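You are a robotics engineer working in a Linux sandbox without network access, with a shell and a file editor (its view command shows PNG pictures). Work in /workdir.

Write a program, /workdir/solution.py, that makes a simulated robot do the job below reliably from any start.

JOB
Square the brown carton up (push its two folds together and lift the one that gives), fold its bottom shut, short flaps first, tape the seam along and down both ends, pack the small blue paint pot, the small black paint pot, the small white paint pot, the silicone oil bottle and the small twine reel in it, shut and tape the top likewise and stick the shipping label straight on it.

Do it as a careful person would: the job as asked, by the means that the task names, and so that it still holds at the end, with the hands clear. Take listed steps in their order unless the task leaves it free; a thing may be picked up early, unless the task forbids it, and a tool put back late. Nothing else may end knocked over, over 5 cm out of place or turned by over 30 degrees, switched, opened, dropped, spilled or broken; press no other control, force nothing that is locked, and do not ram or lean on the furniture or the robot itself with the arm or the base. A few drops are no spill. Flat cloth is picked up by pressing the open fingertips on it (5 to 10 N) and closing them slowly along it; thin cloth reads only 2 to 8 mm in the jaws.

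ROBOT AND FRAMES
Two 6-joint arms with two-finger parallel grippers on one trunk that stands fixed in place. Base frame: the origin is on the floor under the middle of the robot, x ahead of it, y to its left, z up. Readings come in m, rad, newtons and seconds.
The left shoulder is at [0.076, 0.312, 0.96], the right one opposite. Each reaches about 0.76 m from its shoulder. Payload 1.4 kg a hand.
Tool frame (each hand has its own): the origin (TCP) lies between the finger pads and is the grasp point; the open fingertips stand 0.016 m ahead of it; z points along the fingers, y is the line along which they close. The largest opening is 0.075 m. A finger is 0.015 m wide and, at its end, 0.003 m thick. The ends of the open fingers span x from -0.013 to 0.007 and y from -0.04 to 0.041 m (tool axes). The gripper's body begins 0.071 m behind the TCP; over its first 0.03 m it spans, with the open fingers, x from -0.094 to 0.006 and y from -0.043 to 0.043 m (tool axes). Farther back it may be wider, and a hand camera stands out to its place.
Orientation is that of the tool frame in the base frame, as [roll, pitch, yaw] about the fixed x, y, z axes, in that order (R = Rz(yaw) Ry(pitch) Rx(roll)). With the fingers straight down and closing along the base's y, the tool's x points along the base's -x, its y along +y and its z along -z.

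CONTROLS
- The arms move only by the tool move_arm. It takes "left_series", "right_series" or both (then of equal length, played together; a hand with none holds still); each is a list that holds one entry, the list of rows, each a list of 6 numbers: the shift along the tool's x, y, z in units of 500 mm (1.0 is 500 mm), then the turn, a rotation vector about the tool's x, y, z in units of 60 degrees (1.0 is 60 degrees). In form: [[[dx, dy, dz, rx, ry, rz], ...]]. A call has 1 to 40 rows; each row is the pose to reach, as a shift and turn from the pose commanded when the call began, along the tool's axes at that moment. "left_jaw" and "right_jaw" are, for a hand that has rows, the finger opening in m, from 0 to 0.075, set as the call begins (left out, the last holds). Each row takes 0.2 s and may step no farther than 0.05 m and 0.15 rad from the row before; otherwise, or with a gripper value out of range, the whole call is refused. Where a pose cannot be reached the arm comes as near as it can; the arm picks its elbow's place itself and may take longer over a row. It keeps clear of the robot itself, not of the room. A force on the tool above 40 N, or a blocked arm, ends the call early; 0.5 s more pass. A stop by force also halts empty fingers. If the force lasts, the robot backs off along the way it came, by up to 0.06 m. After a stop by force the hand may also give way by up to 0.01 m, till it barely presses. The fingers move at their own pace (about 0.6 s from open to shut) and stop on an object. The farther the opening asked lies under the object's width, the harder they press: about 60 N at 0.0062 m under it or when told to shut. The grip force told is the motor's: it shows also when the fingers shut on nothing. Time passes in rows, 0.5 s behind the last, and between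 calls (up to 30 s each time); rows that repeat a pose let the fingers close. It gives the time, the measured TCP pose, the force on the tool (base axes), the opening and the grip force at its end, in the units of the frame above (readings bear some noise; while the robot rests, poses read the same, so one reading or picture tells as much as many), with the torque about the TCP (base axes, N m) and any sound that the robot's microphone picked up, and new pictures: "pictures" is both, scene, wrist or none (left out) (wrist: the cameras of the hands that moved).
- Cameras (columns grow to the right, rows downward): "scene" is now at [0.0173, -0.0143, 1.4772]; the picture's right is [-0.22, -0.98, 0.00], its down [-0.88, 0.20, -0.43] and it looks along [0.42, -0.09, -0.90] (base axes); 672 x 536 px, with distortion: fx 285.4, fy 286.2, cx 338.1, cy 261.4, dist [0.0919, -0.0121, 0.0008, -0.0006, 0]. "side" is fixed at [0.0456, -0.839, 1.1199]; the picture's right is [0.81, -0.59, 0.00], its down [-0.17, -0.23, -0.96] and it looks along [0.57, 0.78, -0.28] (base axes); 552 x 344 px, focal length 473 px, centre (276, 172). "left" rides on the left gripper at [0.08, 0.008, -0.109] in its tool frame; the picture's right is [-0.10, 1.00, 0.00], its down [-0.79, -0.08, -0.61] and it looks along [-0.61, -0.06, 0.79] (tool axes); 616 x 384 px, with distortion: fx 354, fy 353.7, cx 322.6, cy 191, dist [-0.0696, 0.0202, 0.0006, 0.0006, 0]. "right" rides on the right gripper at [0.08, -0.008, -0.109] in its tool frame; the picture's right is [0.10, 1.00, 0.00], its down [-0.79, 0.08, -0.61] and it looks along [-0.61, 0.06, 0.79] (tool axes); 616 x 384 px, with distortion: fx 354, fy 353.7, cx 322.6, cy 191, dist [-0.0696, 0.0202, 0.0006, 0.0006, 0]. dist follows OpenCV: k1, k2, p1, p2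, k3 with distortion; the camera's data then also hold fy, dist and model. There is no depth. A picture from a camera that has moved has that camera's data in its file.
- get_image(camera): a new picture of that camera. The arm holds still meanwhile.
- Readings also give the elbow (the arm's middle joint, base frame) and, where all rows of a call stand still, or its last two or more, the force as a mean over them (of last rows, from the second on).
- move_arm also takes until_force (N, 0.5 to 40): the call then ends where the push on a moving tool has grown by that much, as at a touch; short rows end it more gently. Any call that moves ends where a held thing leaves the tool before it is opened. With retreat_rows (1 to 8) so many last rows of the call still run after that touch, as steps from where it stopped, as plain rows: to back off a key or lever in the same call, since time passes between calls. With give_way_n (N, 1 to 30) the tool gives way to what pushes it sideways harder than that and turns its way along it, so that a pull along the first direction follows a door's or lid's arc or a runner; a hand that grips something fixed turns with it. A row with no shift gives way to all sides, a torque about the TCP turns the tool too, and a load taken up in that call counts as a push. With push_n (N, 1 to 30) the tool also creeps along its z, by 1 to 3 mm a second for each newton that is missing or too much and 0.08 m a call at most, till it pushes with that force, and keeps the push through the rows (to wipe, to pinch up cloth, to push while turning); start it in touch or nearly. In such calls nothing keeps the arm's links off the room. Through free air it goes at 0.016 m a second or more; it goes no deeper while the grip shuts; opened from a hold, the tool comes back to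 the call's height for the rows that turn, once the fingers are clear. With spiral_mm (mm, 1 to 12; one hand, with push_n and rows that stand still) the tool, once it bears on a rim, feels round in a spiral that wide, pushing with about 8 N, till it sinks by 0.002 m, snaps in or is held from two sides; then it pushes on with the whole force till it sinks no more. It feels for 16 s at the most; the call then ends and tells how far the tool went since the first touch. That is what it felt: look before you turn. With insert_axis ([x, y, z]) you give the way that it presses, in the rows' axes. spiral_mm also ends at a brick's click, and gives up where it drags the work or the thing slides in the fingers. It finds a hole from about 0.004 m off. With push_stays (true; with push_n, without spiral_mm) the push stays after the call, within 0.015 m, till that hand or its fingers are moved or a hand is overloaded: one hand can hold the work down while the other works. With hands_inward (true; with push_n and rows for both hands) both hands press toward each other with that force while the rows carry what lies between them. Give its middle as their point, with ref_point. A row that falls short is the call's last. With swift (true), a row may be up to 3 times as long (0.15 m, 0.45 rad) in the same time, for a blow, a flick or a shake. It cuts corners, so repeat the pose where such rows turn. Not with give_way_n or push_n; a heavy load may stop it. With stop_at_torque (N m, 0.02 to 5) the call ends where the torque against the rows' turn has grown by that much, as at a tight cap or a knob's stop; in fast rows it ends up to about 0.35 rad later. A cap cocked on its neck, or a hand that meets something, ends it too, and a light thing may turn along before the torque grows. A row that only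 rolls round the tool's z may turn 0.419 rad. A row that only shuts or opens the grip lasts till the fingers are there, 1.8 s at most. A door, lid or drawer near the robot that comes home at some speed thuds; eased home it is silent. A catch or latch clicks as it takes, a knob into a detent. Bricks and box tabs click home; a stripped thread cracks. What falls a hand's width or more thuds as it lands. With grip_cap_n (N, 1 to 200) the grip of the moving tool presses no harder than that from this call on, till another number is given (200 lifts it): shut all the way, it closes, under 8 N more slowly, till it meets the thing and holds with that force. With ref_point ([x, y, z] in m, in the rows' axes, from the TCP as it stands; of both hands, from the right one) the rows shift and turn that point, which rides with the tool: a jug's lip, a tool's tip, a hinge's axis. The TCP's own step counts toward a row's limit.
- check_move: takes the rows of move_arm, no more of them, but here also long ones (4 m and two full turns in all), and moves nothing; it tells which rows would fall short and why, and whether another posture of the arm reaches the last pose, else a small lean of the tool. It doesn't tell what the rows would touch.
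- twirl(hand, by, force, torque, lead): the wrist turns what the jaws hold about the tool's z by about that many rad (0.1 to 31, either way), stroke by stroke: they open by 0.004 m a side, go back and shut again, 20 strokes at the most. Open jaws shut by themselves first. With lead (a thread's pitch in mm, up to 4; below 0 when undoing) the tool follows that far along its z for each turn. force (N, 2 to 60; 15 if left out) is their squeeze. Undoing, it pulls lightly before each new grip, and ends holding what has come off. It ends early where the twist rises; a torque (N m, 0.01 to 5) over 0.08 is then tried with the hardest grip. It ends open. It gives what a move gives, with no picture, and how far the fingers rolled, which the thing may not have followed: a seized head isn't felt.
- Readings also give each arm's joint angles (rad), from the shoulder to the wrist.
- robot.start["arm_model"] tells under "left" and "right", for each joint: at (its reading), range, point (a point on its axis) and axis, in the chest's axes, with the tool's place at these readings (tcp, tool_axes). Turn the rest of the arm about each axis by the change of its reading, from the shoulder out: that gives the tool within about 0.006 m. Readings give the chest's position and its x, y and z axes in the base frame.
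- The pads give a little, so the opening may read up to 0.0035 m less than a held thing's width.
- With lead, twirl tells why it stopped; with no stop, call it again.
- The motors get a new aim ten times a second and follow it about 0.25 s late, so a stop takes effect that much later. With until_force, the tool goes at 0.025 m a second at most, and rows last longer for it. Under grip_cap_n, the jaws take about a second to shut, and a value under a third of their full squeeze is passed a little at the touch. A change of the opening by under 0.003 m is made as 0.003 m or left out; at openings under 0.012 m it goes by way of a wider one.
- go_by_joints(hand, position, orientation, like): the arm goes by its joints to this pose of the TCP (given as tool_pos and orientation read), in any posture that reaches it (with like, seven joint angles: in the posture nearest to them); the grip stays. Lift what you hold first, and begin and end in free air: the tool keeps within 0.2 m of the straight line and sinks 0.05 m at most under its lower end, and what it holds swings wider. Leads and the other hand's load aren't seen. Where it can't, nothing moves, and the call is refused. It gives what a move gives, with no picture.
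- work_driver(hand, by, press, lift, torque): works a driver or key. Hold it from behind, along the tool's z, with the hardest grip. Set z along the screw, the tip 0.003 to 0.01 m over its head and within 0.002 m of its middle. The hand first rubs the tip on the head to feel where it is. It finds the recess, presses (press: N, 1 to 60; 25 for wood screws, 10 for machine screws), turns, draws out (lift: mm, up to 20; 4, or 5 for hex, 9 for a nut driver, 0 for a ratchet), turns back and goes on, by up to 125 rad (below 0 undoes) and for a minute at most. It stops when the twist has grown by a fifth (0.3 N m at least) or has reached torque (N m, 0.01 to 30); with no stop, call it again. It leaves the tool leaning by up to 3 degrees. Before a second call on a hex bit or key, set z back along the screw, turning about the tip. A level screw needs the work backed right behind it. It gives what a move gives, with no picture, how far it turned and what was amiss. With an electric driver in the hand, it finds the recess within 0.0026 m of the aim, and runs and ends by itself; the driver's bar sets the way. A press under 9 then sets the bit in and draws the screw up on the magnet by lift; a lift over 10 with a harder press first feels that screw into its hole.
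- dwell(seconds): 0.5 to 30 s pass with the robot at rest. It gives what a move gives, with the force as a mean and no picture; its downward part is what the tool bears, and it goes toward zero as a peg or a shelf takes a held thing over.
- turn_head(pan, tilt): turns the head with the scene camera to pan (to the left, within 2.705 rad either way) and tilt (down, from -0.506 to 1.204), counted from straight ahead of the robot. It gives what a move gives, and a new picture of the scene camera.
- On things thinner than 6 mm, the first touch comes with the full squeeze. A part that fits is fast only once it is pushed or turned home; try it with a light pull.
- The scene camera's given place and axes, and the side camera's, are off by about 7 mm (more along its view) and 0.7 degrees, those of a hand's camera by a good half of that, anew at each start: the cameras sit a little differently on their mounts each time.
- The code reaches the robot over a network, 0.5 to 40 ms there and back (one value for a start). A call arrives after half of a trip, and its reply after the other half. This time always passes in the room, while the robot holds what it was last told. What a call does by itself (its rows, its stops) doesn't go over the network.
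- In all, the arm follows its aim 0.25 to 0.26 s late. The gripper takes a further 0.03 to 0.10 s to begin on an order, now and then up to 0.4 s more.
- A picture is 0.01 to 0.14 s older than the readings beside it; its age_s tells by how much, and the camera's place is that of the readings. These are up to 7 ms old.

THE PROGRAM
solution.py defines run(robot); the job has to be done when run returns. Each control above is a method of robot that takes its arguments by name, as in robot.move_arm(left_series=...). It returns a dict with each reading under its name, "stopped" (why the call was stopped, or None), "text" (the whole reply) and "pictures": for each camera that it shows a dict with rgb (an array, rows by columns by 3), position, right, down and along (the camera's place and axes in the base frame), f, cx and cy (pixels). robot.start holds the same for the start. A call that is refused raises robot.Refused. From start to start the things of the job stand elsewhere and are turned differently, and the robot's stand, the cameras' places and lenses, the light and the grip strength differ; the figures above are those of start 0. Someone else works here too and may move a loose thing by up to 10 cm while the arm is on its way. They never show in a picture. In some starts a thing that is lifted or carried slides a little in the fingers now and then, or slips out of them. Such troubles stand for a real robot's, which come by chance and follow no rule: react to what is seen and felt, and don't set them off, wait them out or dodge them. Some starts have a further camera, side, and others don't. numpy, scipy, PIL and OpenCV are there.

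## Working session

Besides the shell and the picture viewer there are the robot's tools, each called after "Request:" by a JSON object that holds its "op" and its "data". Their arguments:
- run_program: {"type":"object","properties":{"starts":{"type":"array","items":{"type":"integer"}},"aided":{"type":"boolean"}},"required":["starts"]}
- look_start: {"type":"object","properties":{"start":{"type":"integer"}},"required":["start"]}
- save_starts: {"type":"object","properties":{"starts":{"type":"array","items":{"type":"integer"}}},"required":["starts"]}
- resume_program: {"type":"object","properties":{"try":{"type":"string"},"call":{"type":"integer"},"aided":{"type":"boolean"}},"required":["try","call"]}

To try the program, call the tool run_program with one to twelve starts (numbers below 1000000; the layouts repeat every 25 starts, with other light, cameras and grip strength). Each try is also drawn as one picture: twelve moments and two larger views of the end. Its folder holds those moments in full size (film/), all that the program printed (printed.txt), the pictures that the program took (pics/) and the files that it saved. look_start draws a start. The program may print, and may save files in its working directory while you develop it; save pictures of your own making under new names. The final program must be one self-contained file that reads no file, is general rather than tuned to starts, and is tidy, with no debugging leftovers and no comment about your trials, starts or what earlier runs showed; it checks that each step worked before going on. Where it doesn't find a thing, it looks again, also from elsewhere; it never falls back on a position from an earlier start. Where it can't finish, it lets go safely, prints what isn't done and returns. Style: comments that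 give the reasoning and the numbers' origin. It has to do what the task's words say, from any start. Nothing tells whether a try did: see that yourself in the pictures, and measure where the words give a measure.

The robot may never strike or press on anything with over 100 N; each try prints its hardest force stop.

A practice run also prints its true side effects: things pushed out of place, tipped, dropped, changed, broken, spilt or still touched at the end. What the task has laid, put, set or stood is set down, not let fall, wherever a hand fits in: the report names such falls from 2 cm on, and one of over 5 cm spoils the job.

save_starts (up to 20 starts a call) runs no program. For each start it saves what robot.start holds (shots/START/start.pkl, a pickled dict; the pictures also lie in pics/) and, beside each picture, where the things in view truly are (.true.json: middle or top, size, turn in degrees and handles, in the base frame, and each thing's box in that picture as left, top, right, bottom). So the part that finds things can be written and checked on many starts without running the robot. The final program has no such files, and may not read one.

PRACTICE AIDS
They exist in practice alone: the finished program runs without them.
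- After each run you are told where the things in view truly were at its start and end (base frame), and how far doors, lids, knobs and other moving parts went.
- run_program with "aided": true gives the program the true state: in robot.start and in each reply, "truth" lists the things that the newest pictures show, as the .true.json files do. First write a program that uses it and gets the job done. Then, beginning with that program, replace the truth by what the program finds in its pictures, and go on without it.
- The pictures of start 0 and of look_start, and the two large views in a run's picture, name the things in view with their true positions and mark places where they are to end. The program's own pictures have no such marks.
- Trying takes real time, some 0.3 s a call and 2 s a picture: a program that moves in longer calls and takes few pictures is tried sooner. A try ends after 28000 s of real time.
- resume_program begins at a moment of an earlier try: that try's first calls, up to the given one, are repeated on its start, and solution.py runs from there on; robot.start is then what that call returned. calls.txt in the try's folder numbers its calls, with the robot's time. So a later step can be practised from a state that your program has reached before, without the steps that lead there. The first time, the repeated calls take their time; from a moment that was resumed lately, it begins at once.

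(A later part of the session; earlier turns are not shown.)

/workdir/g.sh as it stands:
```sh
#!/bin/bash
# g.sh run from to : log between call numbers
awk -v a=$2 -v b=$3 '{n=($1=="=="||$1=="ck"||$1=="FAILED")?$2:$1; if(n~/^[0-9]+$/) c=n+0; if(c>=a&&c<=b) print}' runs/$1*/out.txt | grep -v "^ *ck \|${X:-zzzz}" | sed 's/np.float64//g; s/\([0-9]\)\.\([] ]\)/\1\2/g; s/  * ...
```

```bash
cd /workdir && sed -n '/# ----- Packing/,/def take_label/p' src/p5_job.py; sed -n '/^def paint_pot/,/^class Sighting/p' src/p3_things.py
```

```text
    # ----- Packing -----

    def grasp(self, arm, item, foot, tilts=None):
        """The best tool pose on the top of an item that stands at foot, and its merit."""
        top = foot[:3, 3] + UP * item.grip
        if arm is self.right:
            # A lean across the fingers gains reach; as they shut, the item rocks into line with them.
            options = [(Rz(heading) @ Rx(lean) @ PACKING_AIM, lean / 150)
                       for heading in range(-120, -14, 15) for lean in (0, 5, 10, 15)]
        else:
            options = [(aim(arm.heading(top) + aside, tilt), abs(aside) / 1000 + tilt / 1000)
                       for aside in range(-45, 46, 15) for tilt in tilts or (15, 25, 35)]
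        (R, _), merit = arm.choose(options, lambda option: [frame(top + UP * z, option[0]) for z in (0, 0.05)],
                                   self.clutter(item), ITEM_JAW, cost=lambda option: option[1])
        return frame(top, R), merit

    def take_item(self, arm, item, tilts=None):
        def pose():
            return self.grasp(arm, item, self.items[item], tilts)[0]

        def hover():
            # 20 mm toward the camera's side, so that it sees the whole item.
            arm.travel(moved(pose() @ frame([0.02, 0, 0]), UP * 0.05), self.clutter(), ITEM_JAW)

        self.approach(lambda near: self.locate_item(item, near and arm), hover)
        grasp = pose()
        if VERBOSE: print('   grasp', arm.name, np.round(arm.chosen, 3))  #dev
        arm.lead([moved(grasp, UP * z) for z in (0.04, 0.025, 0.01, 0, 0)], 6)
        if arm.grip(0, ITEM_GRIP) > item.held + 0.004:
            # Too deep: the fingertips are on its shoulder.
            arm.grip(0.06)
            arm.lead([moved(grasp, UP * 0.006)] * 2, 6)
            arm.grip(0)
        if abs(arm.opening - item.held) > 0.005:
            raise Trouble(f'the fingers missed the {item.name}')
        trace('grip', self.items[item])  #dev
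        # One ball holds all of it that hangs below the fingers; each weighs under 1 N.
        arm.load = Load([*grasp[2, :3] * (0.02 - item.grip), 0.032], 0.6)
        self.in_hand, self.taken_at = item, grasp
        arm.go(moved(grasp, UP * 0.05), step=0.015)
        self.feel_item(arm)

    def feel_item(self, arm):
        if arm.opening < self.in_hand.held / 2:
            raise Trouble(f'the {self.in_hand.name} has slipped out of the fingers')

    def let_go_item(self, arm, jaw):
        self.feel_item(arm)
        self.in_hand, arm.load = None, Load()
        arm.grip(jaw)

    def set_down(self, arm, pose):
        """Stand the held item on the bench, with the tool at this pose."""
        arm.travel(moved(pose, UP * 0.04), self.clutter(self.in_hand))
        arm.lead([moved(pose, UP * z) for z in (0.02, 0.006, -0.002)], 5, step=0.012)
        self.let_go_item(arm, ITEM_JAW)
        arm.go(moved(pose, UP * 0.06), step=0.02)

    def relay(self, item):
        """The left hand brings an item to the free place at which the right one takes it best."""
        arm, picture, start = self.left, self.eye.scene(), self.items[item]
        places = [ground(picture, x, y) for x in np.arange(self.edge + 0.04, 0.55, 0.015)
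                  for y in np.arange(-0.15, 0.2, 0.015) if np.hypot(x - SHOULDER[0], y + SHOULDER[1]) < 0.56]
        places = [foot for foot, even in places if even > 0.8]
        if not places:
            raise Trouble('there is no free place between the hands')
        goal = max(places, key=lambda foot: sum(self.grasp(hand, item, foot)[1] for hand in self.rig.arms)
                   - 0.2 * apart(foot, start))
        tilts = max(([15], [25], [35]), key=lambda tilts: sum(self.grasp(arm, item, foot, tilts)[1]
                                                              for foot in (start, goal)))
        if VERBOSE: print('   relay', goal[:3, 3], len(places), tilts, [round(self.grasp(hand, item, goal)[1], 2) for hand in self.rig.arms])  #dev
        self.take_item(arm, item, tilts)
        self.set_down(arm, self.grasp(arm, item, goal, tilts)[0])
        self.items[item] = goal
        self.park(arm)

    def pack(self, item):
        arm, carton = self.right, self.carton
        if item not in self.items:
            return
        self.place_carton(self.home, 0.035)
        picture = self.eye.scene()
        for each in self.items:
            self.locate_item(each, picture=picture)
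        if self.grasp(arm, item, self.items[item])[1] < -0.2:
            self.relay(item)
        self.take_item(arm, item)
        x, y, lean = SLOTS[ITEMS.index(item)]

        def holding(share, z, pitch=0.0):
            """The tool pose with the item's lowest edge z above the floor, that far toward its place."""
            foot = [share * x, np.interp(share, [0, 0.7], [-0.045, y]),
                    2 * CARD + z + item.width / 2 * abs(np.sin(np.radians(share * lean)))]
            return carton.pose @ frame(foot, Rx(pitch) @ Ry(-share * lean) @ Rz(-90)) @ frame(UP * item.grip, PACKING_AIM)

        def way_in():
            # In between the flaps, then aside while still above what is packed. There the hand
            # stands upright for a while, so that the fingers' backs pass the left flap's edge.
            return [holding(0, 0.195), holding(0, 0.14), holding(0.4, 0.1, 9), holding(0.7, 0.075, 9),
                    holding(0.9, 0.04), holding(1, 0.008), holding(1, -0.001)]

        self.approach(lambda near: self.locate_carton(near, [self.left]) if near else carton.pose,
                      lambda: arm.travel(way_in()[0], self.clutter(item)))
        self.feel_item(arm)
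        arm.lead(way_in(), 5)
        trace('in', carton.pose)  #dev
        self.feel_item(arm)
        if arm.pose[2, 3] > way_in()[-1][2, 3] + 0.018:
            raise Trouble(f"the {item.name} does not come down on the carton's floor")
        self.let_go_item(arm, item.held + 0.014)
        del self.items[item]
        arm.go(*way_in()[-3::-1], step=0.02)
        self.park()

    # ----- The label -----

    def take_label(self):
def paint_pot(colour):
    # The paper label on the lower half may face any way.
    return Item(f'{colour} paint pot', 0.06, 0.044, 0.06, 0.037, [
        (drum(0.022, 0, 0.032), None), (drum(0.0215, 0.032, 0.038), colour), (drum(0.0187, 0.047, 0.0595), colour)])


MAT = 0.006
ITEMS = [paint_pot('blue'), paint_pot('black'), paint_pot('white'),
         Item('oil bottle', 0.074, 0.032, 0.054, 0.031,
              [(drum(0.016, 0, 0.04), None), (np.r_[drum(0.0155, 0.04, 0.05), drum(0.008, 0.05, 0.06)], 'yellow'),
               (drum(0.0092, 0.062, 0.074), 'white')]),
         Item('twine reel', 0.052, 0.044, 0.048, 0.043,
              [(drum(0.0195, 0.003, 0.05), 'red'), (drum(0.022, 0.05, 0.052), 'buff')])]


# ---------------------------------------------------------------------------------------------
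# Looking
# ---------------------------------------------------------------------------------------------

class Sighting:
```

```bash
cd /workdir && W=170 ./g.sh 141_start167 582 640; echo ------; W=170 ./g.sh 141_start154 693 760; echo -----; W=170 ./g.sh 141_start168 535 600
```

```text
== 582 t1012 (785s) pack the oil bottle
 583 C [0.469 -0.219] 2 [92 1 -0 -8 -1] 1.00 0.84 0.7 e 
 584 see oil bottle [0.515 0.024] 0 0.91 0.58 2.4 e [-9 -5] 0 
 584 see twine reel [0.504 0.113] 0 0.69 0.69 1.4 e [-12 -5] 0 
 585 see oil bottle [0.515 0.024] 0 0.91 0.57 2.3 e [-9 -5] 0 
 588 see oil bottle [0.518 0.031] 0 0.97 0.84 0.6 e [-6 2] 0 
 grasp right [0.19 0.016]
 lost 594 ['right'] 
Could not pack the oil bottle: the fingers missed the oil bottle.
FAILED 596 ['<lambda>:2621', 'pack:2350', 'take_item:2298']
 605 C [0.469 -0.219] 1 [92 1 -0 -8 -1] 1.00 0.83 0.7 e 
 flaps [1 6 -8 0] bb=90 fb=90 lb=90 bt=-5 lw=88
 610 C [0.469 -0.218] 2 [92 1 1 -8 -1] 1.00 0.83 0.7 e 
 611 UNSURE oil bottle [0.518 0.031] 0 0.00 -0.02 10.0 e [49 -20] 90 
 611 UNSURE oil bottle [0.427 0.045] 0 0.47 0.55 2.3 e [-42 -6] 90 
 612 UNSURE oil bottle [0.426 0.045] 0 0.50 0.54 2.3 e [-43 -6] 90 
 614 see oil bottle [0.429 0.044] 0 0.58 0.58 2.3 e [-40 -7] 90 
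 614 see twine reel [0.505 0.113] 0 0.69 0.69 1.4 e [-11 -5] 0 
 616 UNSURE oil bottle [0.427 0.045] 0 0.53 0.53 2.3 e [-42 -6] 90 
 616 UNSURE oil bottle [0.427 0.046] 0 0.48 0.55 2.3 e [-42 -5] 90 
 617 UNSURE oil bottle [0.427 0.046] 0 0.50 0.55 2.3 e [-42 -5] 90 
 619 see oil bottle [0.429 0.044] 0 0.61 0.55 2.4 e [-40 -7] 90 
 622 UNSURE oil bottle [0.46 0.041] 0 0.28 0.45 1.0 e [-9 -10] 90 
 624 UNSURE oil bottle [0.544 -0.125] 0 0.60 0.33 5.0 e [75 -176] 90 
 627 see oil bottle [0.427 0.046] 0 0.57 0.54 2.3 e [-42 -5] 90 
 grasp right [0.235 0.029]
Could not pack the oil bottle: the fingers missed the oil bottle.
FAILED 635 ['<lambda>:2621', 'pack:2350', 'take_item:2298']
------
== 693 t1209 (977s) pack the white paint pot
 694 C [0.455 -0.235] 5 [92 1 2 -6 -2] 0.98 0.88 0.6 e 
 695 see white paint pot [0.52 0.145] 0 0.97 0.92 1.8 e [1 -22] 96 
 695 see oil bottle [0.382 0.112] 0 0.94 0.65 1.5 e [4 -17] 0 
 695 see twine reel [0.402 0.055] 0 1.00 0.79 1.0 e [-1 -18] 0 
 relay [0.486 0.03 0.746] 112 [15] [(-0.02), (0.0)]
 697 see white paint pot [0.52 0.144] 0 0.95 0.93 1.7 e [1 -23] 96 
 699 UNSURE white paint pot [0.518 0.156] 0 0.27 0.62 5.0 e [-1 -11] 96 
 700 see white paint pot [0.51 0.14] 0 1.00 0.75 3.9 e [-9 -27] 96 
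 grasp left [0.65 0.031]
Could not pack the white paint pot: the fingers missed the white paint pot.
FAILED 706 ['<lambda>:2621', 'pack:2349', 'relay:2335', 'take_item:2298']
 711 C [0.455 -0.235] 5 [92 1 2 -5 -2] 0.99 0.88 0.6 e 
 flaps [1 6 -5 -2] bb=90 fb=90 lb=90 bt=-4 lw=88
 716 C [0.455 -0.235] 5 [92 1 3 -6 -2] 0.99 0.88 0.6 e 
 717 see white paint pot [0.519 0.145] 0 1.00 0.91 1.7 e [-0 -22] 96 
 717 see oil bottle [0.382 0.112] 0 0.94 0.65 1.6 e [4 -17] 0 
 717 see twine reel [0.402 0.055] 0 1.00 0.79 1.1 e [-1 -18] 0 
 relay [0.486 0.03 0.746] 113 [15] [(-0.02), (0.0)]
 719 see white paint pot [0.519 0.145] 0 0.97 0.91 1.7 e [0 -22] 96 
 721 UNSURE white paint pot [0.522 0.157] 0 0.21 0.54 4.0 e [3 -10] 96 
 722 UNSURE white paint pot [0.507 0.141] 0 1.00 0.72 4.5 e [-12 -26] 96 
 724 see white paint pot [0.519 0.145] 0 0.97 0.92 1.7 e [0 -22] 96 
 grasp left [0.623 0.02]
Could not pack the white paint pot: the fingers missed the white paint pot.
FAILED 731 ['<lambda>:2621', 'pack:2349', 'relay:2335', 'take_item:2298']
 736 C [0.455 -0.235] 5 [92 1 2 -6 -2] 0.99 0.88 0.6 e 
 flaps [1 6 -6 -2] bb=90 fb=90 lb=90 bt=-4 lw=88
 741 C [0.455 -0.235] 5 [92 1 3 -6 -2] 0.99 0.88 0.6 e 
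 742 see white paint pot [0.518 0.139] 0 0.98 0.91 1.7 e [0 -23] 96 
 742 see oil bottle [0.382 0.112] 0 0.94 0.66 1.5 e [4 -17] 0 
 742 see twine reel [0.402 0.054] 0 1.00 0.80 1.0 e [-1 -19] 0 
 relay [0.486 0.03 0.746] 113 [15] [(-0.02), (0.0)]
 744 see white paint pot [0.518 0.14] 0 0.98 0.92 1.7 e [0 -22] 96 
 746 UNSURE white paint pot [0.515 0.151] 0 0.24 0.59 4.3 e [-3 -11] 96 
 747 UNSURE white paint pot [0.508 0.135] 0 1.00 0.71 4.0 e [-10 -27] 96 
 749 see white paint pot [0.518 0.14] 0 0.98 0.92 1.7 e [0 -22] 96 
 grasp left [0.621 0.022]
Could not pack the white paint pot: the fingers missed the white paint pot.
FAILED 756 ['<lambda>:2621', 'pack:2349', 'relay:2335', 'take_item:2298']
-----
== 535 t893 (733s) pack the blue paint pot
 536 C [0.474 -0.226] 4 [93 2 -0 -7 -1] 1.00 0.93 0.6 e 
 537 see blue paint pot [0.512 0.165] 1 1.00 0.94 1.5 e [-0 -8] 0 
 537 see black paint pot [0.509 0.087] 0 1.00 0.84 1.6 e [-3 -8] 0 
 537 see white paint pot [0.512 0.01] 1 1.00 0.79 1.6 e [-0 -7] 0 
 537 see oil bottle [0.436 0.135] 0 0.89 0.67 1.5 e [4 -5] 0 
 537 see twine reel [0.432 0.044] 0 1.00 0.84 0.9 e [-0 -6] 0 
 relay [0.372 0.075 0.74] 69 [15] [(-0.02), (0.0)]
 539 see blue paint pot [0.512 0.165] 0 1.00 0.94 1.5 e [-0 -8] 0 
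 541 see blue paint pot [0.513 0.168] 0 0.97 0.96 0.7 e [1 -5] 0 
 grasp left [0.652 0.014]
 547 grip l [5 -1 42] o36 F[-1 1 1]
 lost 548 ['left'] 
Could not pack the blue paint pot: a move ended early: stopped in row 5 (left hand): the held thing left the tool; the commanded pose is now the measured one.
FAILED 548 ['<lambda>:2621', 'pack:2349', 'relay:2335', 'take_item:2303', 'go:445', 'play:521']
 553 C [0.474 -0.226] 4 [93 3 -0 -7 -1] 1.00 0.93 0.6 e 
 flaps [3 12 -7 -1] bb=90 fb=90 lb=95 bt=-4 lw=88
 558 C [0.474 -0.226] 4 [93 4 11 -7 -1] 1.00 0.93 0.6 e 
 559 see blue paint pot [0.507 0.165] 0 1.00 0.93 1.4 e [-1 -9] 0 
 559 see black paint pot [0.509 0.087] 0 1.00 0.83 1.6 e [-3 -8] 0 
 559 see white paint pot [0.512 0.01] 0 0.97 0.80 1.6 e [-0 -7] 0 
 559 see oil bottle [0.436 0.135] 0 0.94 0.67 1.6 e [4 -5] 0 
 559 see twine reel [0.432 0.044] 0 1.00 0.85 0.9 e [-0 -6] 0 
 relay [0.372 0.075 0.74] 70 [15] [(-0.02), (0.0)]
 561 see blue paint pot [0.507 0.165] 0 1.00 0.93 1.5 e [-1 -9] 0 
 563 see blue paint pot [0.508 0.167] 1 1.00 0.96 0.7 e [-0 -7] 0 
 grasp left [0.657 0.015]
 569 grip l [7 1 42] o36 F[-2 0 0]
 578 see blue paint pot [0.373 0.076] -1 1.00 0.95 1.4 e [2 -6] 0 
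 581 see blue paint pot [0.367 0.078] 0 0.97 0.96 0.5 e [-4 -4] 0 
 grasp right [0.225 0.019]
 587 grip r [-1 1 40] o37 F[-1 -2 1]
 heard 589 thud
 lost 589 ['right'] 
 DEV 589 right 330mm 40deg [-0.69 -0.28 0.19 0.04 0.1 0] 15 STOP
Could not pack the blue paint pot: a move ended early: stopped in row 4 (right hand): the held thing left the tool; the commanded pose is now the measured one.
FAILED 589 ['<lambda>:2621', 'pack:2365', 'approach:1289', '<lambda>:2366', 'travel:467', 'play:521']
 594 C [0.474 -0.226] 4 [93 4 10 -7 -1] 1.00 0.93 0.6 e 
 flaps [4 10 -7 -1] bb=90 fb=90 lb=95 bt=-4 lw=88
 599 C [0.474 -0.226] 4 [93 4 10 -7 -1] 1.00 0.93 0.6 e 
 600 UNSURE blue paint pot [0.367 0.078] 0 0.00 -0.00 10.0 e [20 -91] 96 
 600 UNSURE blue paint pot [0.469 -0.026] 0 0.00 0.00 10.0 e [122 -195] 96 
```

```bash
cd /workdir && ls && wc -l src/*.py && ls runs | tail -20
```

```text
__pycache__
body.pkl
build.py
c1.py
c2.py
c3.py
c4.py
cal.py
cal15.pkl
cal18.pkl
cal3.pkl
crop.py
d2.sh
dry.py
edit.py
eye.py
f.sh
fold.py
g.npy
g.sh
geo.py
kin.py
label.py
lay.py
layouts.pkl
lib.py
ln.pkl
logs.py
m.py
m2.sh
mont.py
o.sh
old
pack.py
pics
plan.py
rl.py
rl2.py
rl3.py
rl4.py
rl5.py
rl6.py
rl7.py
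runs
s.sh
shots
solution.py
src
start0
survey.py
t0.py
t1.py
tape.py
turn.py
v
vis.py
   123 src/dev.py
   573 src/p1_arm.py
   236 src/p2_picture.py
   294 src/p3_things.py
   423 src/p4_bench.py
  1167 src/p5_job.py
  2816 total
138_start142
138_start144
138_start145
138_start146
138_start148
138_start149
139_start128
140_start134
141_start150
141_start153
141_start154
141_start159
141_start160
141_start161
141_start163
141_start164
141_start167
141_start168
141_start169
141_start170
```

```bash
cd /workdir && sed -n 1,420p src/p5_job.py
```

```text
from p4_bench import *  #dev

# ---------------------------------------------------------------------------------------------
# The job's steps
# ---------------------------------------------------------------------------------------------

TRIES = 6
FLAT_FOLDS = HALF_LENGTH, -HALF_LENGTH - 2 * HALF_WIDTH  # y of the flat carton's two folds

ITEM_JAW, ITEM_GRIP = 0.07, 20  # that force carries the items and dents none
# The right hand packs with its camera to the right and raised. In the carton's right half that
# stays above the right flap. For each item: x, y in the carton and the hand's lean from the wall.
PACKING_AIM = aim(0, 9, 180)
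SLOTS = (0.044, -0.076, 14), (-0.044, -0.076, -14), (0.044, -0.01, 14), (-0.01, -0.041, 0), (-0.045, -0.006, -14)
LABEL_ASIDE = -0.022  # on the near half of the top, as the card on the bench shows it


class Roller:
    """Guides the gun's roller in the plane of the seam: y along it, z up from the upper creases.

    Tape sticks only under 3 N or more, and 8 N on a wall slide the held carton. The force readings are too
    rough for that, so the joints' springs are set for the force, with their friction allowed for.
    """
    TOP = CARD + ROLLER_RADIUS

    def __init__(self, arm, carton, grip, aside):
        self.arm, self.carton, self.grip, self.aside, self.part = arm, carton, grip, aside, app(inv(grip), ROLLER)
        self.last, self.friction, self.steering = arm.angles, np.zeros(6), np.zeros(3)

    def pose(self, y, z):
        """The tool's pose with the gun nose down and its roller at y, z. It leans as the wrist needs."""
        R = self.carton.pose[:3, :3] @ Rx(-np.interp(y, [-0.11, -0.05, 0.04], [0, 2, 15])) @ axes([-1, 0, 0], -UP)
        return touching(self.carton.point(self.aside, y, z), R, ROLLER) @ self.grip

    @property
    def place(self):
        return app(inv(self.carton.pose), app(self.arm.pose, self.part)) - [self.aside, 0, self.carton.rim]

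    def move(self, y, z, push=ZERO):
        """One step toward y, z: with this push along it, and steered by the last miss across it."""
        arm, pose, normal = self.arm, self.pose(y, z), push / max(np.linalg.norm(push), 1e-9)
        angles = arm.solve(pose)[0]
        self.friction += (abs(angles - self.last) / 0.008).clip(0, 1) * (np.sign(angles - self.last) * FRICTION
                                                                         - self.friction)
        self.last = angles
        self.steering -= 0.4 * normal * (normal @ self.steering)
        force = self.carton.pose[:3, :3] @ (push + self.steering)
        before = arm.rig.heard.count('rip')  #dev
        arm.rig.play({arm: [arm.target(pose, force, self.part, self.friction / SERVO)]}, 0.008)
        miss = self.place - [0, y, z]
        print(f'({normal[1] + normal[2]:.0f}', *(self.place * 1000).round().astype(int), end='r' * (arm.rig.heard.count('rip') - before) + ') ') if VERBOSE else 0  #dev
        if np.abs(miss).max() > 0.045:
            raise Trouble('the roller has lost the carton')
        self.steering = (self.steering - 80 * (miss - normal * (normal @ miss))).clip(-3, 3)

    def climb(self, z):
        """Set the tape on the right wall at z and roll up it on to the top. Returns y at the wall."""
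        push, self.last = np.array([0, 6.0, 0]), self.arm.angles
        for share in (0.5, 1, 1):
            self.move(self.place[1], z, share * push)
        wall = self.place[1]
        if abs(wall + HALF_LENGTH + ROLLER_RADIUS) > 0.025:
            raise Trouble('the roller does not meet the wall')
        while self.place[2] < -0.014 and z < 0.01:
            z += 0.01 if z < -0.025 else 0.005
            self.move(wall, z, push)
            wall += (self.place[1] - wall).clip(-0.004, 0.004) / 2
        # Pushed over the edge it would spring ahead by 10 mm for each newton, so it is lifted round.
        for ahead, z in ((0, z), (0, 0.012), (0.004, self.TOP + 0.01), (0.024, self.TOP + 0.012)):
            self.move(wall + ahead, z)
        for _ in range(4):
            # It bears safely once its axle is 13 mm in from the edge.
            if self.place[1] < wall + ROLLER_RADIUS + 0.013:
                self.move(wall + 0.03, self.TOP + 0.012)
        for push in (4, 8):
            self.move(max(self.place[1], wall + 0.032), self.TOP, -push * UP)
        return wall

    def run(self, end):
        start = self.place[1]
        for y in np.linspace(start, end, 2 + int(abs(end - start) / 0.014))[1:]:
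            if self.place[2] < 0:
                raise Trouble('the roller has run off the top')
            self.move(y, self.place[2], -8 * UP)


class Job(Workplace):
    def __init__(self, robot):
        super().__init__(robot)
        self.flat_goal = self.home = self.in_hand = self.taken_at = None
        self.turning = False  # while the carton is being turned over
        self.misses = 0  # how often the present step has gone wrong
        # The roller has to be within 15 mm of the seam. Pressed down, it runs 12 mm nearer than it is aimed;
        # where a strip has not taken, the next one is aimed 8 mm to one side, then to the other.
        self.asides = [0.012, 0.02, 0.004]

    # ----- Squaring up -----

    def lean_at_fold(self, arm, flat):
        """How a hand best leans (heading, tilt, roll) with its fingertips at its fold, and the merit.

        The hands lean outward by about 45 degrees, so that the walls can rise between them, and
        they should face the folds as squarely as their reach allows.
        """
        boxes = self.clutter('carton')
        if arm is self.left:
            y, best = FLAT_FOLDS[0] + 0.011, (-75, 42)
            leans = itertools.product(range(-90, -29, 10), range(30, 61, 6), (-90, 90))
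            boxes.append(block(flat, WALL + 2 * FLAP, 2 * HALF_LENGTH, 2 * HALF_WIDTH))
        else:
            y, best = FLAT_FOLDS[1] - 0.017, (62, 45)
            leans = itertools.product((26, 35, 44, 53, 62, 75), (38, 45), (90, -90))
        return arm.choose(leans, lambda lean: [touching(app(flat, [0, y, z]), flat[:3, :3] @ aim(*lean))
                                               for z in (0, 0.04)], boxes, behind=0,
                          cost=lambda lean: abs(lean[0] - best[0]) / 600 + abs(lean[1] - best[1]) / 300)

    def make_room(self):
        """Lay the gun out of the way, and choose where the carton is squared and where it stands."""
        self.park()
        if self.gun_rest is None:
            self.gun_rest = self.rest_for_gun()
        self.move_gun(self.gun_rest)

        def cost(flat):
            # The fingertips need bare bench at both folds; the items' mat goes up to 0.055 m beyond them.
            edge = min(app(flat, [0, y, 0])[0] for y in FLAT_FOLDS) - self.edge - 0.04
            mat = min(block(flat, WALL + 2 * FLAP, 2 * HALF_LENGTH, 1).distance(pose[:3, 3])
                      for pose in self.items.values()) - 0.07
            # Standing the carton up is easiest from x = 0.49, y = -0.18; nearer, the trunk is in the way.
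            return (np.interp(flat[0, 3], [0.4, 0.43, 0.49, 0.52], [0.25, 0.05, 0, 0.03]) - 20 * min(0, edge, mat)
                    + 0.2 * abs(flat[1, 3] + 0.18) + abs(yaw_of(flat)) / 600)

        places, least = itertools.product(np.arange(0.4, 0.53, 0.03), np.arange(-0.36, -0.17, 0.015),
                                          range(-20, 21, 10)), np.inf
        for flat in sorted((on_table(*place) for place in places if place[0] > self.edge + 0.08), key=cost):
            if cost(flat) < least:
                # The left hand counts more: it could knock an item over, the right one only nudge the gun.
                total = cost(flat) - 2 * self.lean_at_fold(self.left, flat)[1] - self.lean_at_fold(self.right, flat)[1]
                if total < least:
                    self.flat_goal, least = flat, total
        # Both hands reach all of the carton at y = -0.225. To turn, it needs a circle of 0.132 m beside the mat.
        y = min(-0.225, *(pose[1, 3] - 0.19 for pose in self.items.values()))
        # Farther to the right it has to stand nearer, for the left hand's reach.
        self.home = on_table(max(np.interp(y, [-0.29, -0.225], [0.41, 0.455]), self.edge + 0.092), y, 4)
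        while self.feeder_box().distance(self.home[:3, 3] + [0.02, 0, 0.03]) < 0.15:
            self.home[1, 3] -= 0.005
        if VERBOSE: print('  rest', self.gun_rest[:2, 3].round(2), round(yaw_of(self.gun_rest)), 'flat', self.flat_goal[:2, 3], round(yaw_of(self.flat_goal)), *[(self.lean_at_fold(a, self.flat_goal)[0], np.round(a.chosen, 3)) for a in self.rig.arms], 'home', self.home[:2, 3].round(3))  #dev

    def carry_gun(self, place):
        """One move toward a place; where the wrist cannot turn the gun that far, it is laid down part turned."""
        roll = max((0, 180, 90, -90), key=lambda roll: self.gun[2, :3] @ Rx(roll)[:, 2])
        # A gun that stands is set down leaning by 45 degrees, well past its balance, to settle on its proper side.
        over, down = frame(R=Rx(roll)), {0: frame(), 180: OVER, 90: frame(UP * 0.045, Rx(-45)),
                                         -90: frame(UP * 0.02, Rx(45))}[roll]
        goals = [place] + [self.gun_home @ frame(ROLL, Rz(by)) @ frame(-ROLL) for by in range(-120, 121, 30)]

        def taking(grip, lean):
            # A lean across the fingers gains reach; as they shut, the handle rocks into line with them.
            return over @ frame(UP * abs(lean) / 7000, Rx(lean)) @ grip

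        def poses(grip, lean, goal):
            return [moved(pose, UP * z) for pose in (self.gun @ taking(grip, lean), goal @ down @ over @ grip)
                    for z in (0, 0.07)]

        grip, lean, goal = self.right.choose(
            itertools.product(PLAIN_GRIPS + TURNED_GRIPS, (0, 12, -12, 24, -24, 35, -35), goals),
            lambda way: poses(*way), self.clutter('gun', 'handle'),
            cost=lambda way: abs(way[1]) / 100 + apart(way[2], place) + np.linalg.norm(turn_between(way[2], place)) / 10)[0]
        print('   carry', roll, lean, np.round(grip[0, [0, 2]], 2), goal[:2, 3], round(yaw_of(goal)), np.round(self.right.chosen, 2))  #dev
        if self.gun_is_far() and (abs(lean) > 12 or spare(self.right.solve(poses(grip, lean, goal)[:2])).min() < 0.02):
            return self.draw_gun_near()
        self.take_gun(taking(grip, lean))
        self.hold_gun(over @ grip)
        self.put_gun(goal @ down)

    def gun_is_far(self):
        """Whether its roll lies clearly farther from the shoulder than where it was found."""
        now, home = (np.linalg.norm((app(pose, ROLL) - SHOULDER * [1, -1, 1])[:2]) for pose in (self.gun, self.gun_home))
        return now > min(home + 0.04, 0.52)

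    def draw_gun_near(self):
        """Slide the gun up to 0.12 m nearer, with the fingertips pressed on its roll, over its centre of gravity."""
        arm, top = self.right, app(self.gun, ROLL) + UP * (0.025 if abs(self.gun[2, 2]) > 0.5 else 0.053)
        way = [max(self.edge + 0.13, 0.4), -0.56, top[2]] - top
        way *= min(1, 0.12 / np.linalg.norm(way))

        def fingers(tilt, shift):
            return touching(top + shift, aim(arm.heading(top), tilt), HEEL)

        tilt = arm.choose((15, 25, 35, 45), lambda tilt: [fingers(tilt, UP * 0.05), fingers(tilt, way)],
                          cost=lambda tilt: tilt / 1000)[0]
        print('   draw', tilt, way.round(3), np.round(arm.chosen, 2))  #dev
        arm.travel(fingers(tilt, UP * 0.05), self.clutter(), 0.045)
        arm.lead([fingers(tilt, UP * z) for z in (0.03, 0.012, 0)])
        # The bench's friction is half of the push and of the gun's weight.
        push = 6 * unit(way) - 9 * UP
        arm.go(fingers(tilt, ZERO), push=-9 * UP, part=HEEL, step=0.01)
        arm.go(fingers(tilt, way), push=push, part=HEEL, step=0.012)
        print('   drawn', (app(arm.pose, HEEL) - top).round(3))  #dev
        arm.go(arm.pose, moved(arm.pose, UP * 0.06), step=0.015)
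        self.gun = moved(self.gun, way)

    def turn_gun_over(self):
        """Hang the gun by its handle's end, so loosely that it swivels, and lay it down the other way.

        Returns False if the hand cannot do that where the gun lies.
        """
        arm, start, end = self.right, self.gun @ OVER, -0.038

        def way_up(side, tilt, back, by):
            # It is 0.284 m from there to the nose, which drags over the bench.
            hanging = moved(start @ frame([0.15, 0, 0], Rz(by)) @ handle_grip(side, 40, 0, 0.26),
                            Rz(arm.heading(start[:3, 3])) @ [-back, 0, 0])
            return [start @ handle_grip(side, tilt, end), start @ handle_grip(side, tilt, end, 0.1), hanging]

        def way_down(side, place, tilt):
            return [place @ handle_grip(side, lean, end + ahead, up)
                    for lean, ahead, up in ((40, 0.1, 0.25), (40, 0.02, 0.11), (tilt, 0, 0.04), (tilt, 0, 0))]

        up, merit = arm.choose(itertools.product((-1, 1), (0, 12, 24, -12, -24), (0, 0.05, 0.1), range(-40, 41, 20)),
                               lambda way: way_up(*way), cost=lambda way: abs(way[1]) / 1000 + way[2] / 2 + abs(way[3]) / 1000)
        print('   up', up, round(merit, 2), np.round(arm.chosen, 2))  #dev
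        if merit < -0.25:
            return False
        places = [self.gun_home @ frame(ROLL, Rz(by)) @ frame(-ROLL) for by in range(-30, 91, 15)]
        down = arm.choose(itertools.product([-up[0]], places, (12, 24)), lambda way: way_down(*way), self.clutter('gun', 'handle'),
                          cost=lambda way: apart(way[1], self.gun_home) / 2)[0]
        print('   down', down[1][:2, 3], round(yaw_of(down[1])), down[2], np.round(arm.chosen, 2))  #dev
        if not hasattr(arm.rig.robot, 'move_arm'): return way_up(*up), way_down(*down)  #dev
        self.take_gun(inv(self.gun) @ way_up(*up)[0], force=LOOSE)
        arm.load = Load(weight=GUN_WEIGHT)
        arm.go(way_up(*up)[-1], step=0.015)
        trace_gun('hanging')  #dev
        # Held fast, it swings through with the hand, till its nose points down at the other side.
        arm.grip(0, FULL_GRIP)
        arm.travel(way_down(*down)[0], self.clutter())
        trace_gun('swung')  #dev
        self.feel_gun()
        arm.go(way_down(*down)[1], step=0.015)
        trace_gun('touched')  #dev
        arm.grip(0, LOOSE)
        arm.load, self.grip, self.gun = Load(), None, down[1]
        arm.lead(way_down(*down)[2:], step=0.012)
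        trace_gun('down')  #dev
        arm.grip(0.06)
        arm.go(moved(arm.pose, UP * 0.09))
        return True

    def move_gun(self, place):
        for moves in itertools.count():
            self.park()
            self.locate_gun()
            if apart(self.gun, place) < 0.025 and np.linalg.norm(turn_between(self.gun, place)) < np.radians(8):
                return
            if moves == 5:
                raise Trouble('the gun does not get to its place')
            if self.gun[2, 2] > -0.5:
                self.carry_gun(place)
            elif not self.turn_gun_over():
                self.carry_gun(self.gun_home)

    def put_gun_back(self):
        self.move_gun(self.gun_home)

    def slide_flat(self):
        """Press the carton flat and slide it to its place; the open fingertips hold better than the bench."""
        arm, goal = self.right, self.flat_goal

        def fingers(flat, z, square=0.0):
            top = Rx(-square) @ [0, -2 * HALF_WIDTH, 0] + [0, 2 * HALF_WIDTH - 0.08, z]
            return touching(app(flat, top), flat[:3, :3] @ aim(0, 15))

        for _ in range(4):
            self.locate_lying()
            if apart(self.lying, goal) < 0.015 and abs(yaw_of(inv(goal) @ self.lying)) < 7 and self.square < 3:
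                return
            self.approach(self.locate_lying,
                          lambda: arm.travel(fingers(self.lying, 0.05, self.square), self.clutter(), jaw=0.075))
            start = self.lying
            arm.lead([fingers(start, 0.025, self.square)])
            arm.go(fingers(start, 0.007, self.square / 2), fingers(start, 0.007), push=-8 * UP, step=0.01)
            # The bench's friction takes about half of the push, and the carton turns less than the hand.
            push = 4 * (goal - start)[:3, 3] / max(apart(goal, start), 0.015) - 8 * UP
            end = fingers(goal, 0.007) @ frame(R=Rz(np.clip(yaw_of(inv(goal) @ start), -10, 10)))
            arm.go(blend(fingers(start, 0.007), end, 0.5), end, push=push, step=0.012)
            arm.lead([end], 4, push, step=0.012)
            arm.go(moved(arm.pose, UP * 0.06), step=0.015)
            # Its creases keep some of a bend that they have had.
            self.lying, self.square = goal, max(self.square - 10, 2)
            self.park(arm)
        if apart(self.locate_lying(), goal) > 0.03 or abs(yaw_of(inv(goal) @ self.lying)) > 15:
            raise Trouble('the flat carton does not slide to its place')

    def push_folds(self):
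        """Press the two folds together and lift the right one, which gives."""
        left, right = self.rig.arms
        (stop, merit), ((heading, tilt, roll), _) = (self.lean_at_fold(arm, self.lying) for arm in self.rig.arms)
        if VERBOSE: print('   leans', stop, round(merit, 2), np.round(left.chosen, 3), heading, tilt, roll, np.round(right.chosen, 3))  #dev
        if merit < -0.45:
            raise Trouble('the left hand has no room at its fold')

        def at_left(out, z):
            return touching(app(self.lying, [0, FLAT_FOLDS[0] + out, z]), self.lying[:3, :3] @ aim(*stop))

        def at_wall(angle, along, z=0.004):
            """The right fingertips that far along the right wall when it has risen by angle."""
            place = Rx(-angle) @ [0, -along, 0] + [0, -HALF_LENGTH, z]
            R = aim(heading, np.interp(angle, [40, 85, 135], [tilt, 35, 18]), roll)
            return touching(app(self.lying, place), self.lying[:3, :3] @ R)

        def hover():
            left.travel(at_left(0.011, 0.045), self.clutter(), 0)
            # The gap between the right fingertips takes the fold's edge.
            right.travel(at_wall(0, 0.172, 0.045), self.clutter(), 0.008)

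        self.approach(self.locate_lying, hover)
        self.rig.lead([(at_left(0.011, z), at_wall(0, 0.172, z)) for z in (0.025, 0.008, -0.002)])
        trace('landed', self.lying)  #dev
        inward = self.lying[:3, 1]
        # The squeeze gives the friction that lifts the fold; as the wall rises it is eased off.
        for squeeze, angle in ((4, 0), (12, 0), (12, 12), (6, 20), (2, 40))[0 if self.square < 18 else 3:]:
            lift = inward * squeeze + UP * (1 if angle else -2)
            # Till the left fingertips bear on the fold, their push lifts them; so they aim under the bench's top.
            stopping = at_left(-0.001, -0.005 if squeeze == 4 else 0.002)
            self.rig.play({left: [left.target(stopping, -inward * squeeze - 3 * UP)],
                           right: [right.target(at_wall(angle, 0.15 - angle / 13000), lift)]}, 0.012)
            trace(f'F{squeeze} a{angle}', self.lying)  #dev
            if app(left.pose, TIP)[2] > TABLE + 0.025:
                raise Trouble('the left fingertips have missed the fold')
        for angle in (55, 70, 85, 85):
            # The left hand may give way, and the carton slides with it.
            given = app(inv(self.lying) @ left.pose, TIP)[1] - FLAT_FOLDS[0] - 0.003
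            self.lying = moved(self.lying, inward * max(given, 0))
            right.lead([at_wall(angle, 0.15)], 5, step=0.012)
        trace('85', self.lying)  #dev
        # If it has only tilted up, the folds are still 0.365 m apart instead of 0.27 m.
        if np.linalg.norm(app(left.pose, TIP) - app(right.pose, TIP)) > 0.305:
            right.go(*[at_wall(angle, 0.16) for angle in (55, 30, 5)], step=0.015)
            raise Trouble('the carton has tilted instead of opening')
        # The creases spring back by 45 degrees, so they are opened that much too far. There the
        # left hand is in the way; a press on the fold keeps the carton from sliding without it.
        right.go(at_wall(90, 0.157), push=2 * inward - 9 * UP, step=0.012)
        trace('top', self.lying)  #dev
        left.go(at_left(0.02, 0.05), at_left(0.06, 0.17), step=0.02)
        self.park(left)
        trace('free', self.lying)  #dev
        right.go(*[at_wall(angle, 0.157) for angle in (105, 120, 135)], push=-9 * UP, step=0.012)
        trace('over', self.lying)  #dev
        # On the way back 4 N balance the creases' spring, which would else shoot the carton aside.
        right.go(*[at_wall(angle, 0.157) for angle in (125, 110, 98)], push=-4 * UP, step=0.015)
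        trace('back', self.lying)  #dev
        right.go(at_wall(90, 0.175), at_wall(88, 0.23), step=0.012)
        trace('off', self.lying)  #dev

    def square_up(self):
        if self.carton is not None or self.square > 68:
            return
        if self.square < 18:
            self.slide_flat()
        self.push_folds()
        self.square = 80.0
        self.park()
        self.locate_lying()
        if self.square < 68:
            raise Trouble('the carton is not square')

    def set_up(self):
        self.square_up()
        if self.carton is None:
            self.stand_up()

    def stand_up(self):
        """Pinch the upper one of the near flaps and tip the lying carton over its far edge."""
        arm, hold = self.right, FLAP - 0.022  # from the flap's crease to the pinch
        taped = self.far_flaps.any()
        beyond = CARD if taped else FLAP
        goal = self.home @ frame([-HALF_WIDTH, 0, 0])
        goal[0, 3] = max(goal[0, 3], self.edge + 0.07)

        def pinch(slant, pulled, angle, tilt, raised=0.0):
            """For the carton pulled that far to its goal and tipped by angle, with the flap raised."""
            start = self.lying @ frame([WALL / 2 + beyond, -2 * HALF_WIDTH * np.cos(np.radians(self.square)), 0])
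            edge = blend(start, goal, pulled)
            crease = edge @ frame(R=Ry(angle)) @ frame([-WALL - beyond, 0, 2 * HALF_WIDTH + 0.002], Ry(raised))
            return frame(app(crease, [-hold, 0, 0]), edge[:3, :3] @ aim(0, tilt, 90) @ Ry(slant))

        def way_in(tilt, slant):
            # The lower finger comes down behind the flap's edge and then slips under it.
            pose, back = pinch(slant, 0, 0, tilt), self.lying[:3, :3] @ [-0.04, 0, 0]
            return [moved(pose, back + UP * 0.05), moved(pose, back), pose]

        def way_up(tilt, slant):
            # The far edge trails behind up to the angle at which the carton balances on it: 59 degrees,
            # or 38 with that end shut.
            stages = ((1, 24, 54), (1, 36, 44)) if taped else ((0.6, 36, 42), (1, 45, 24))
            return [pinch(slant, *stage, 12 if taped else 15) for stage in ((0.05, 18, min(tilt + 4, 68)), *stages)]

        def way_over(tilt, slant):
            return [pinch(slant, 1, angle, min(tilt, max(84 - angle, 24))) for angle in (48, 60, 75, 92)]

        # The hand may slant in the flap's plane, which keeps the wrist off the trunk.
        tilt, slant = arm.choose(itertools.product((70, 62, 54, 46), range(-30, 31, 10)),
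                                 lambda lean: way_in(*lean) + way_up(*lean) + way_over(*lean), opening=0.06,
                                 cost=lambda lean: abs(lean[1]) / 500 - lean[0] / 400)[0]
        if VERBOSE: print('   tilt', tilt, slant, np.round(arm.chosen, 3))  #dev
        self.approach(self.locate_lying, lambda: arm.travel(way_in(tilt, slant)[0], self.clutter(), 0.06))
        arm.lead(way_in(tilt, slant), 4)
        # The flap has to line up with the fingers as they shut, or they press the carton flat.
        arm.go(pinch(slant, 0, 0, tilt, 78 - tilt), jaw=0.02, step=0.01)
        if not 0.001 < arm.grip(0, FULL_GRIP) < 0.006:
            raise Trouble('the fingers missed the flap')
        for pose in way_up(tilt, slant):
            arm.go(pose)
            trace('tip', goal)  #dev
        # Between loose fingers the edge bears on the bench again, and they steer the carton over it.
        arm.grip(0.02)
        arm.go(*way_over(tilt, slant), step=0.02)
        trace('up', goal)  #dev
        arm.grip(0.06)
        arm.go(moved(arm.pose, UP * 0.06), step=0.02)
```

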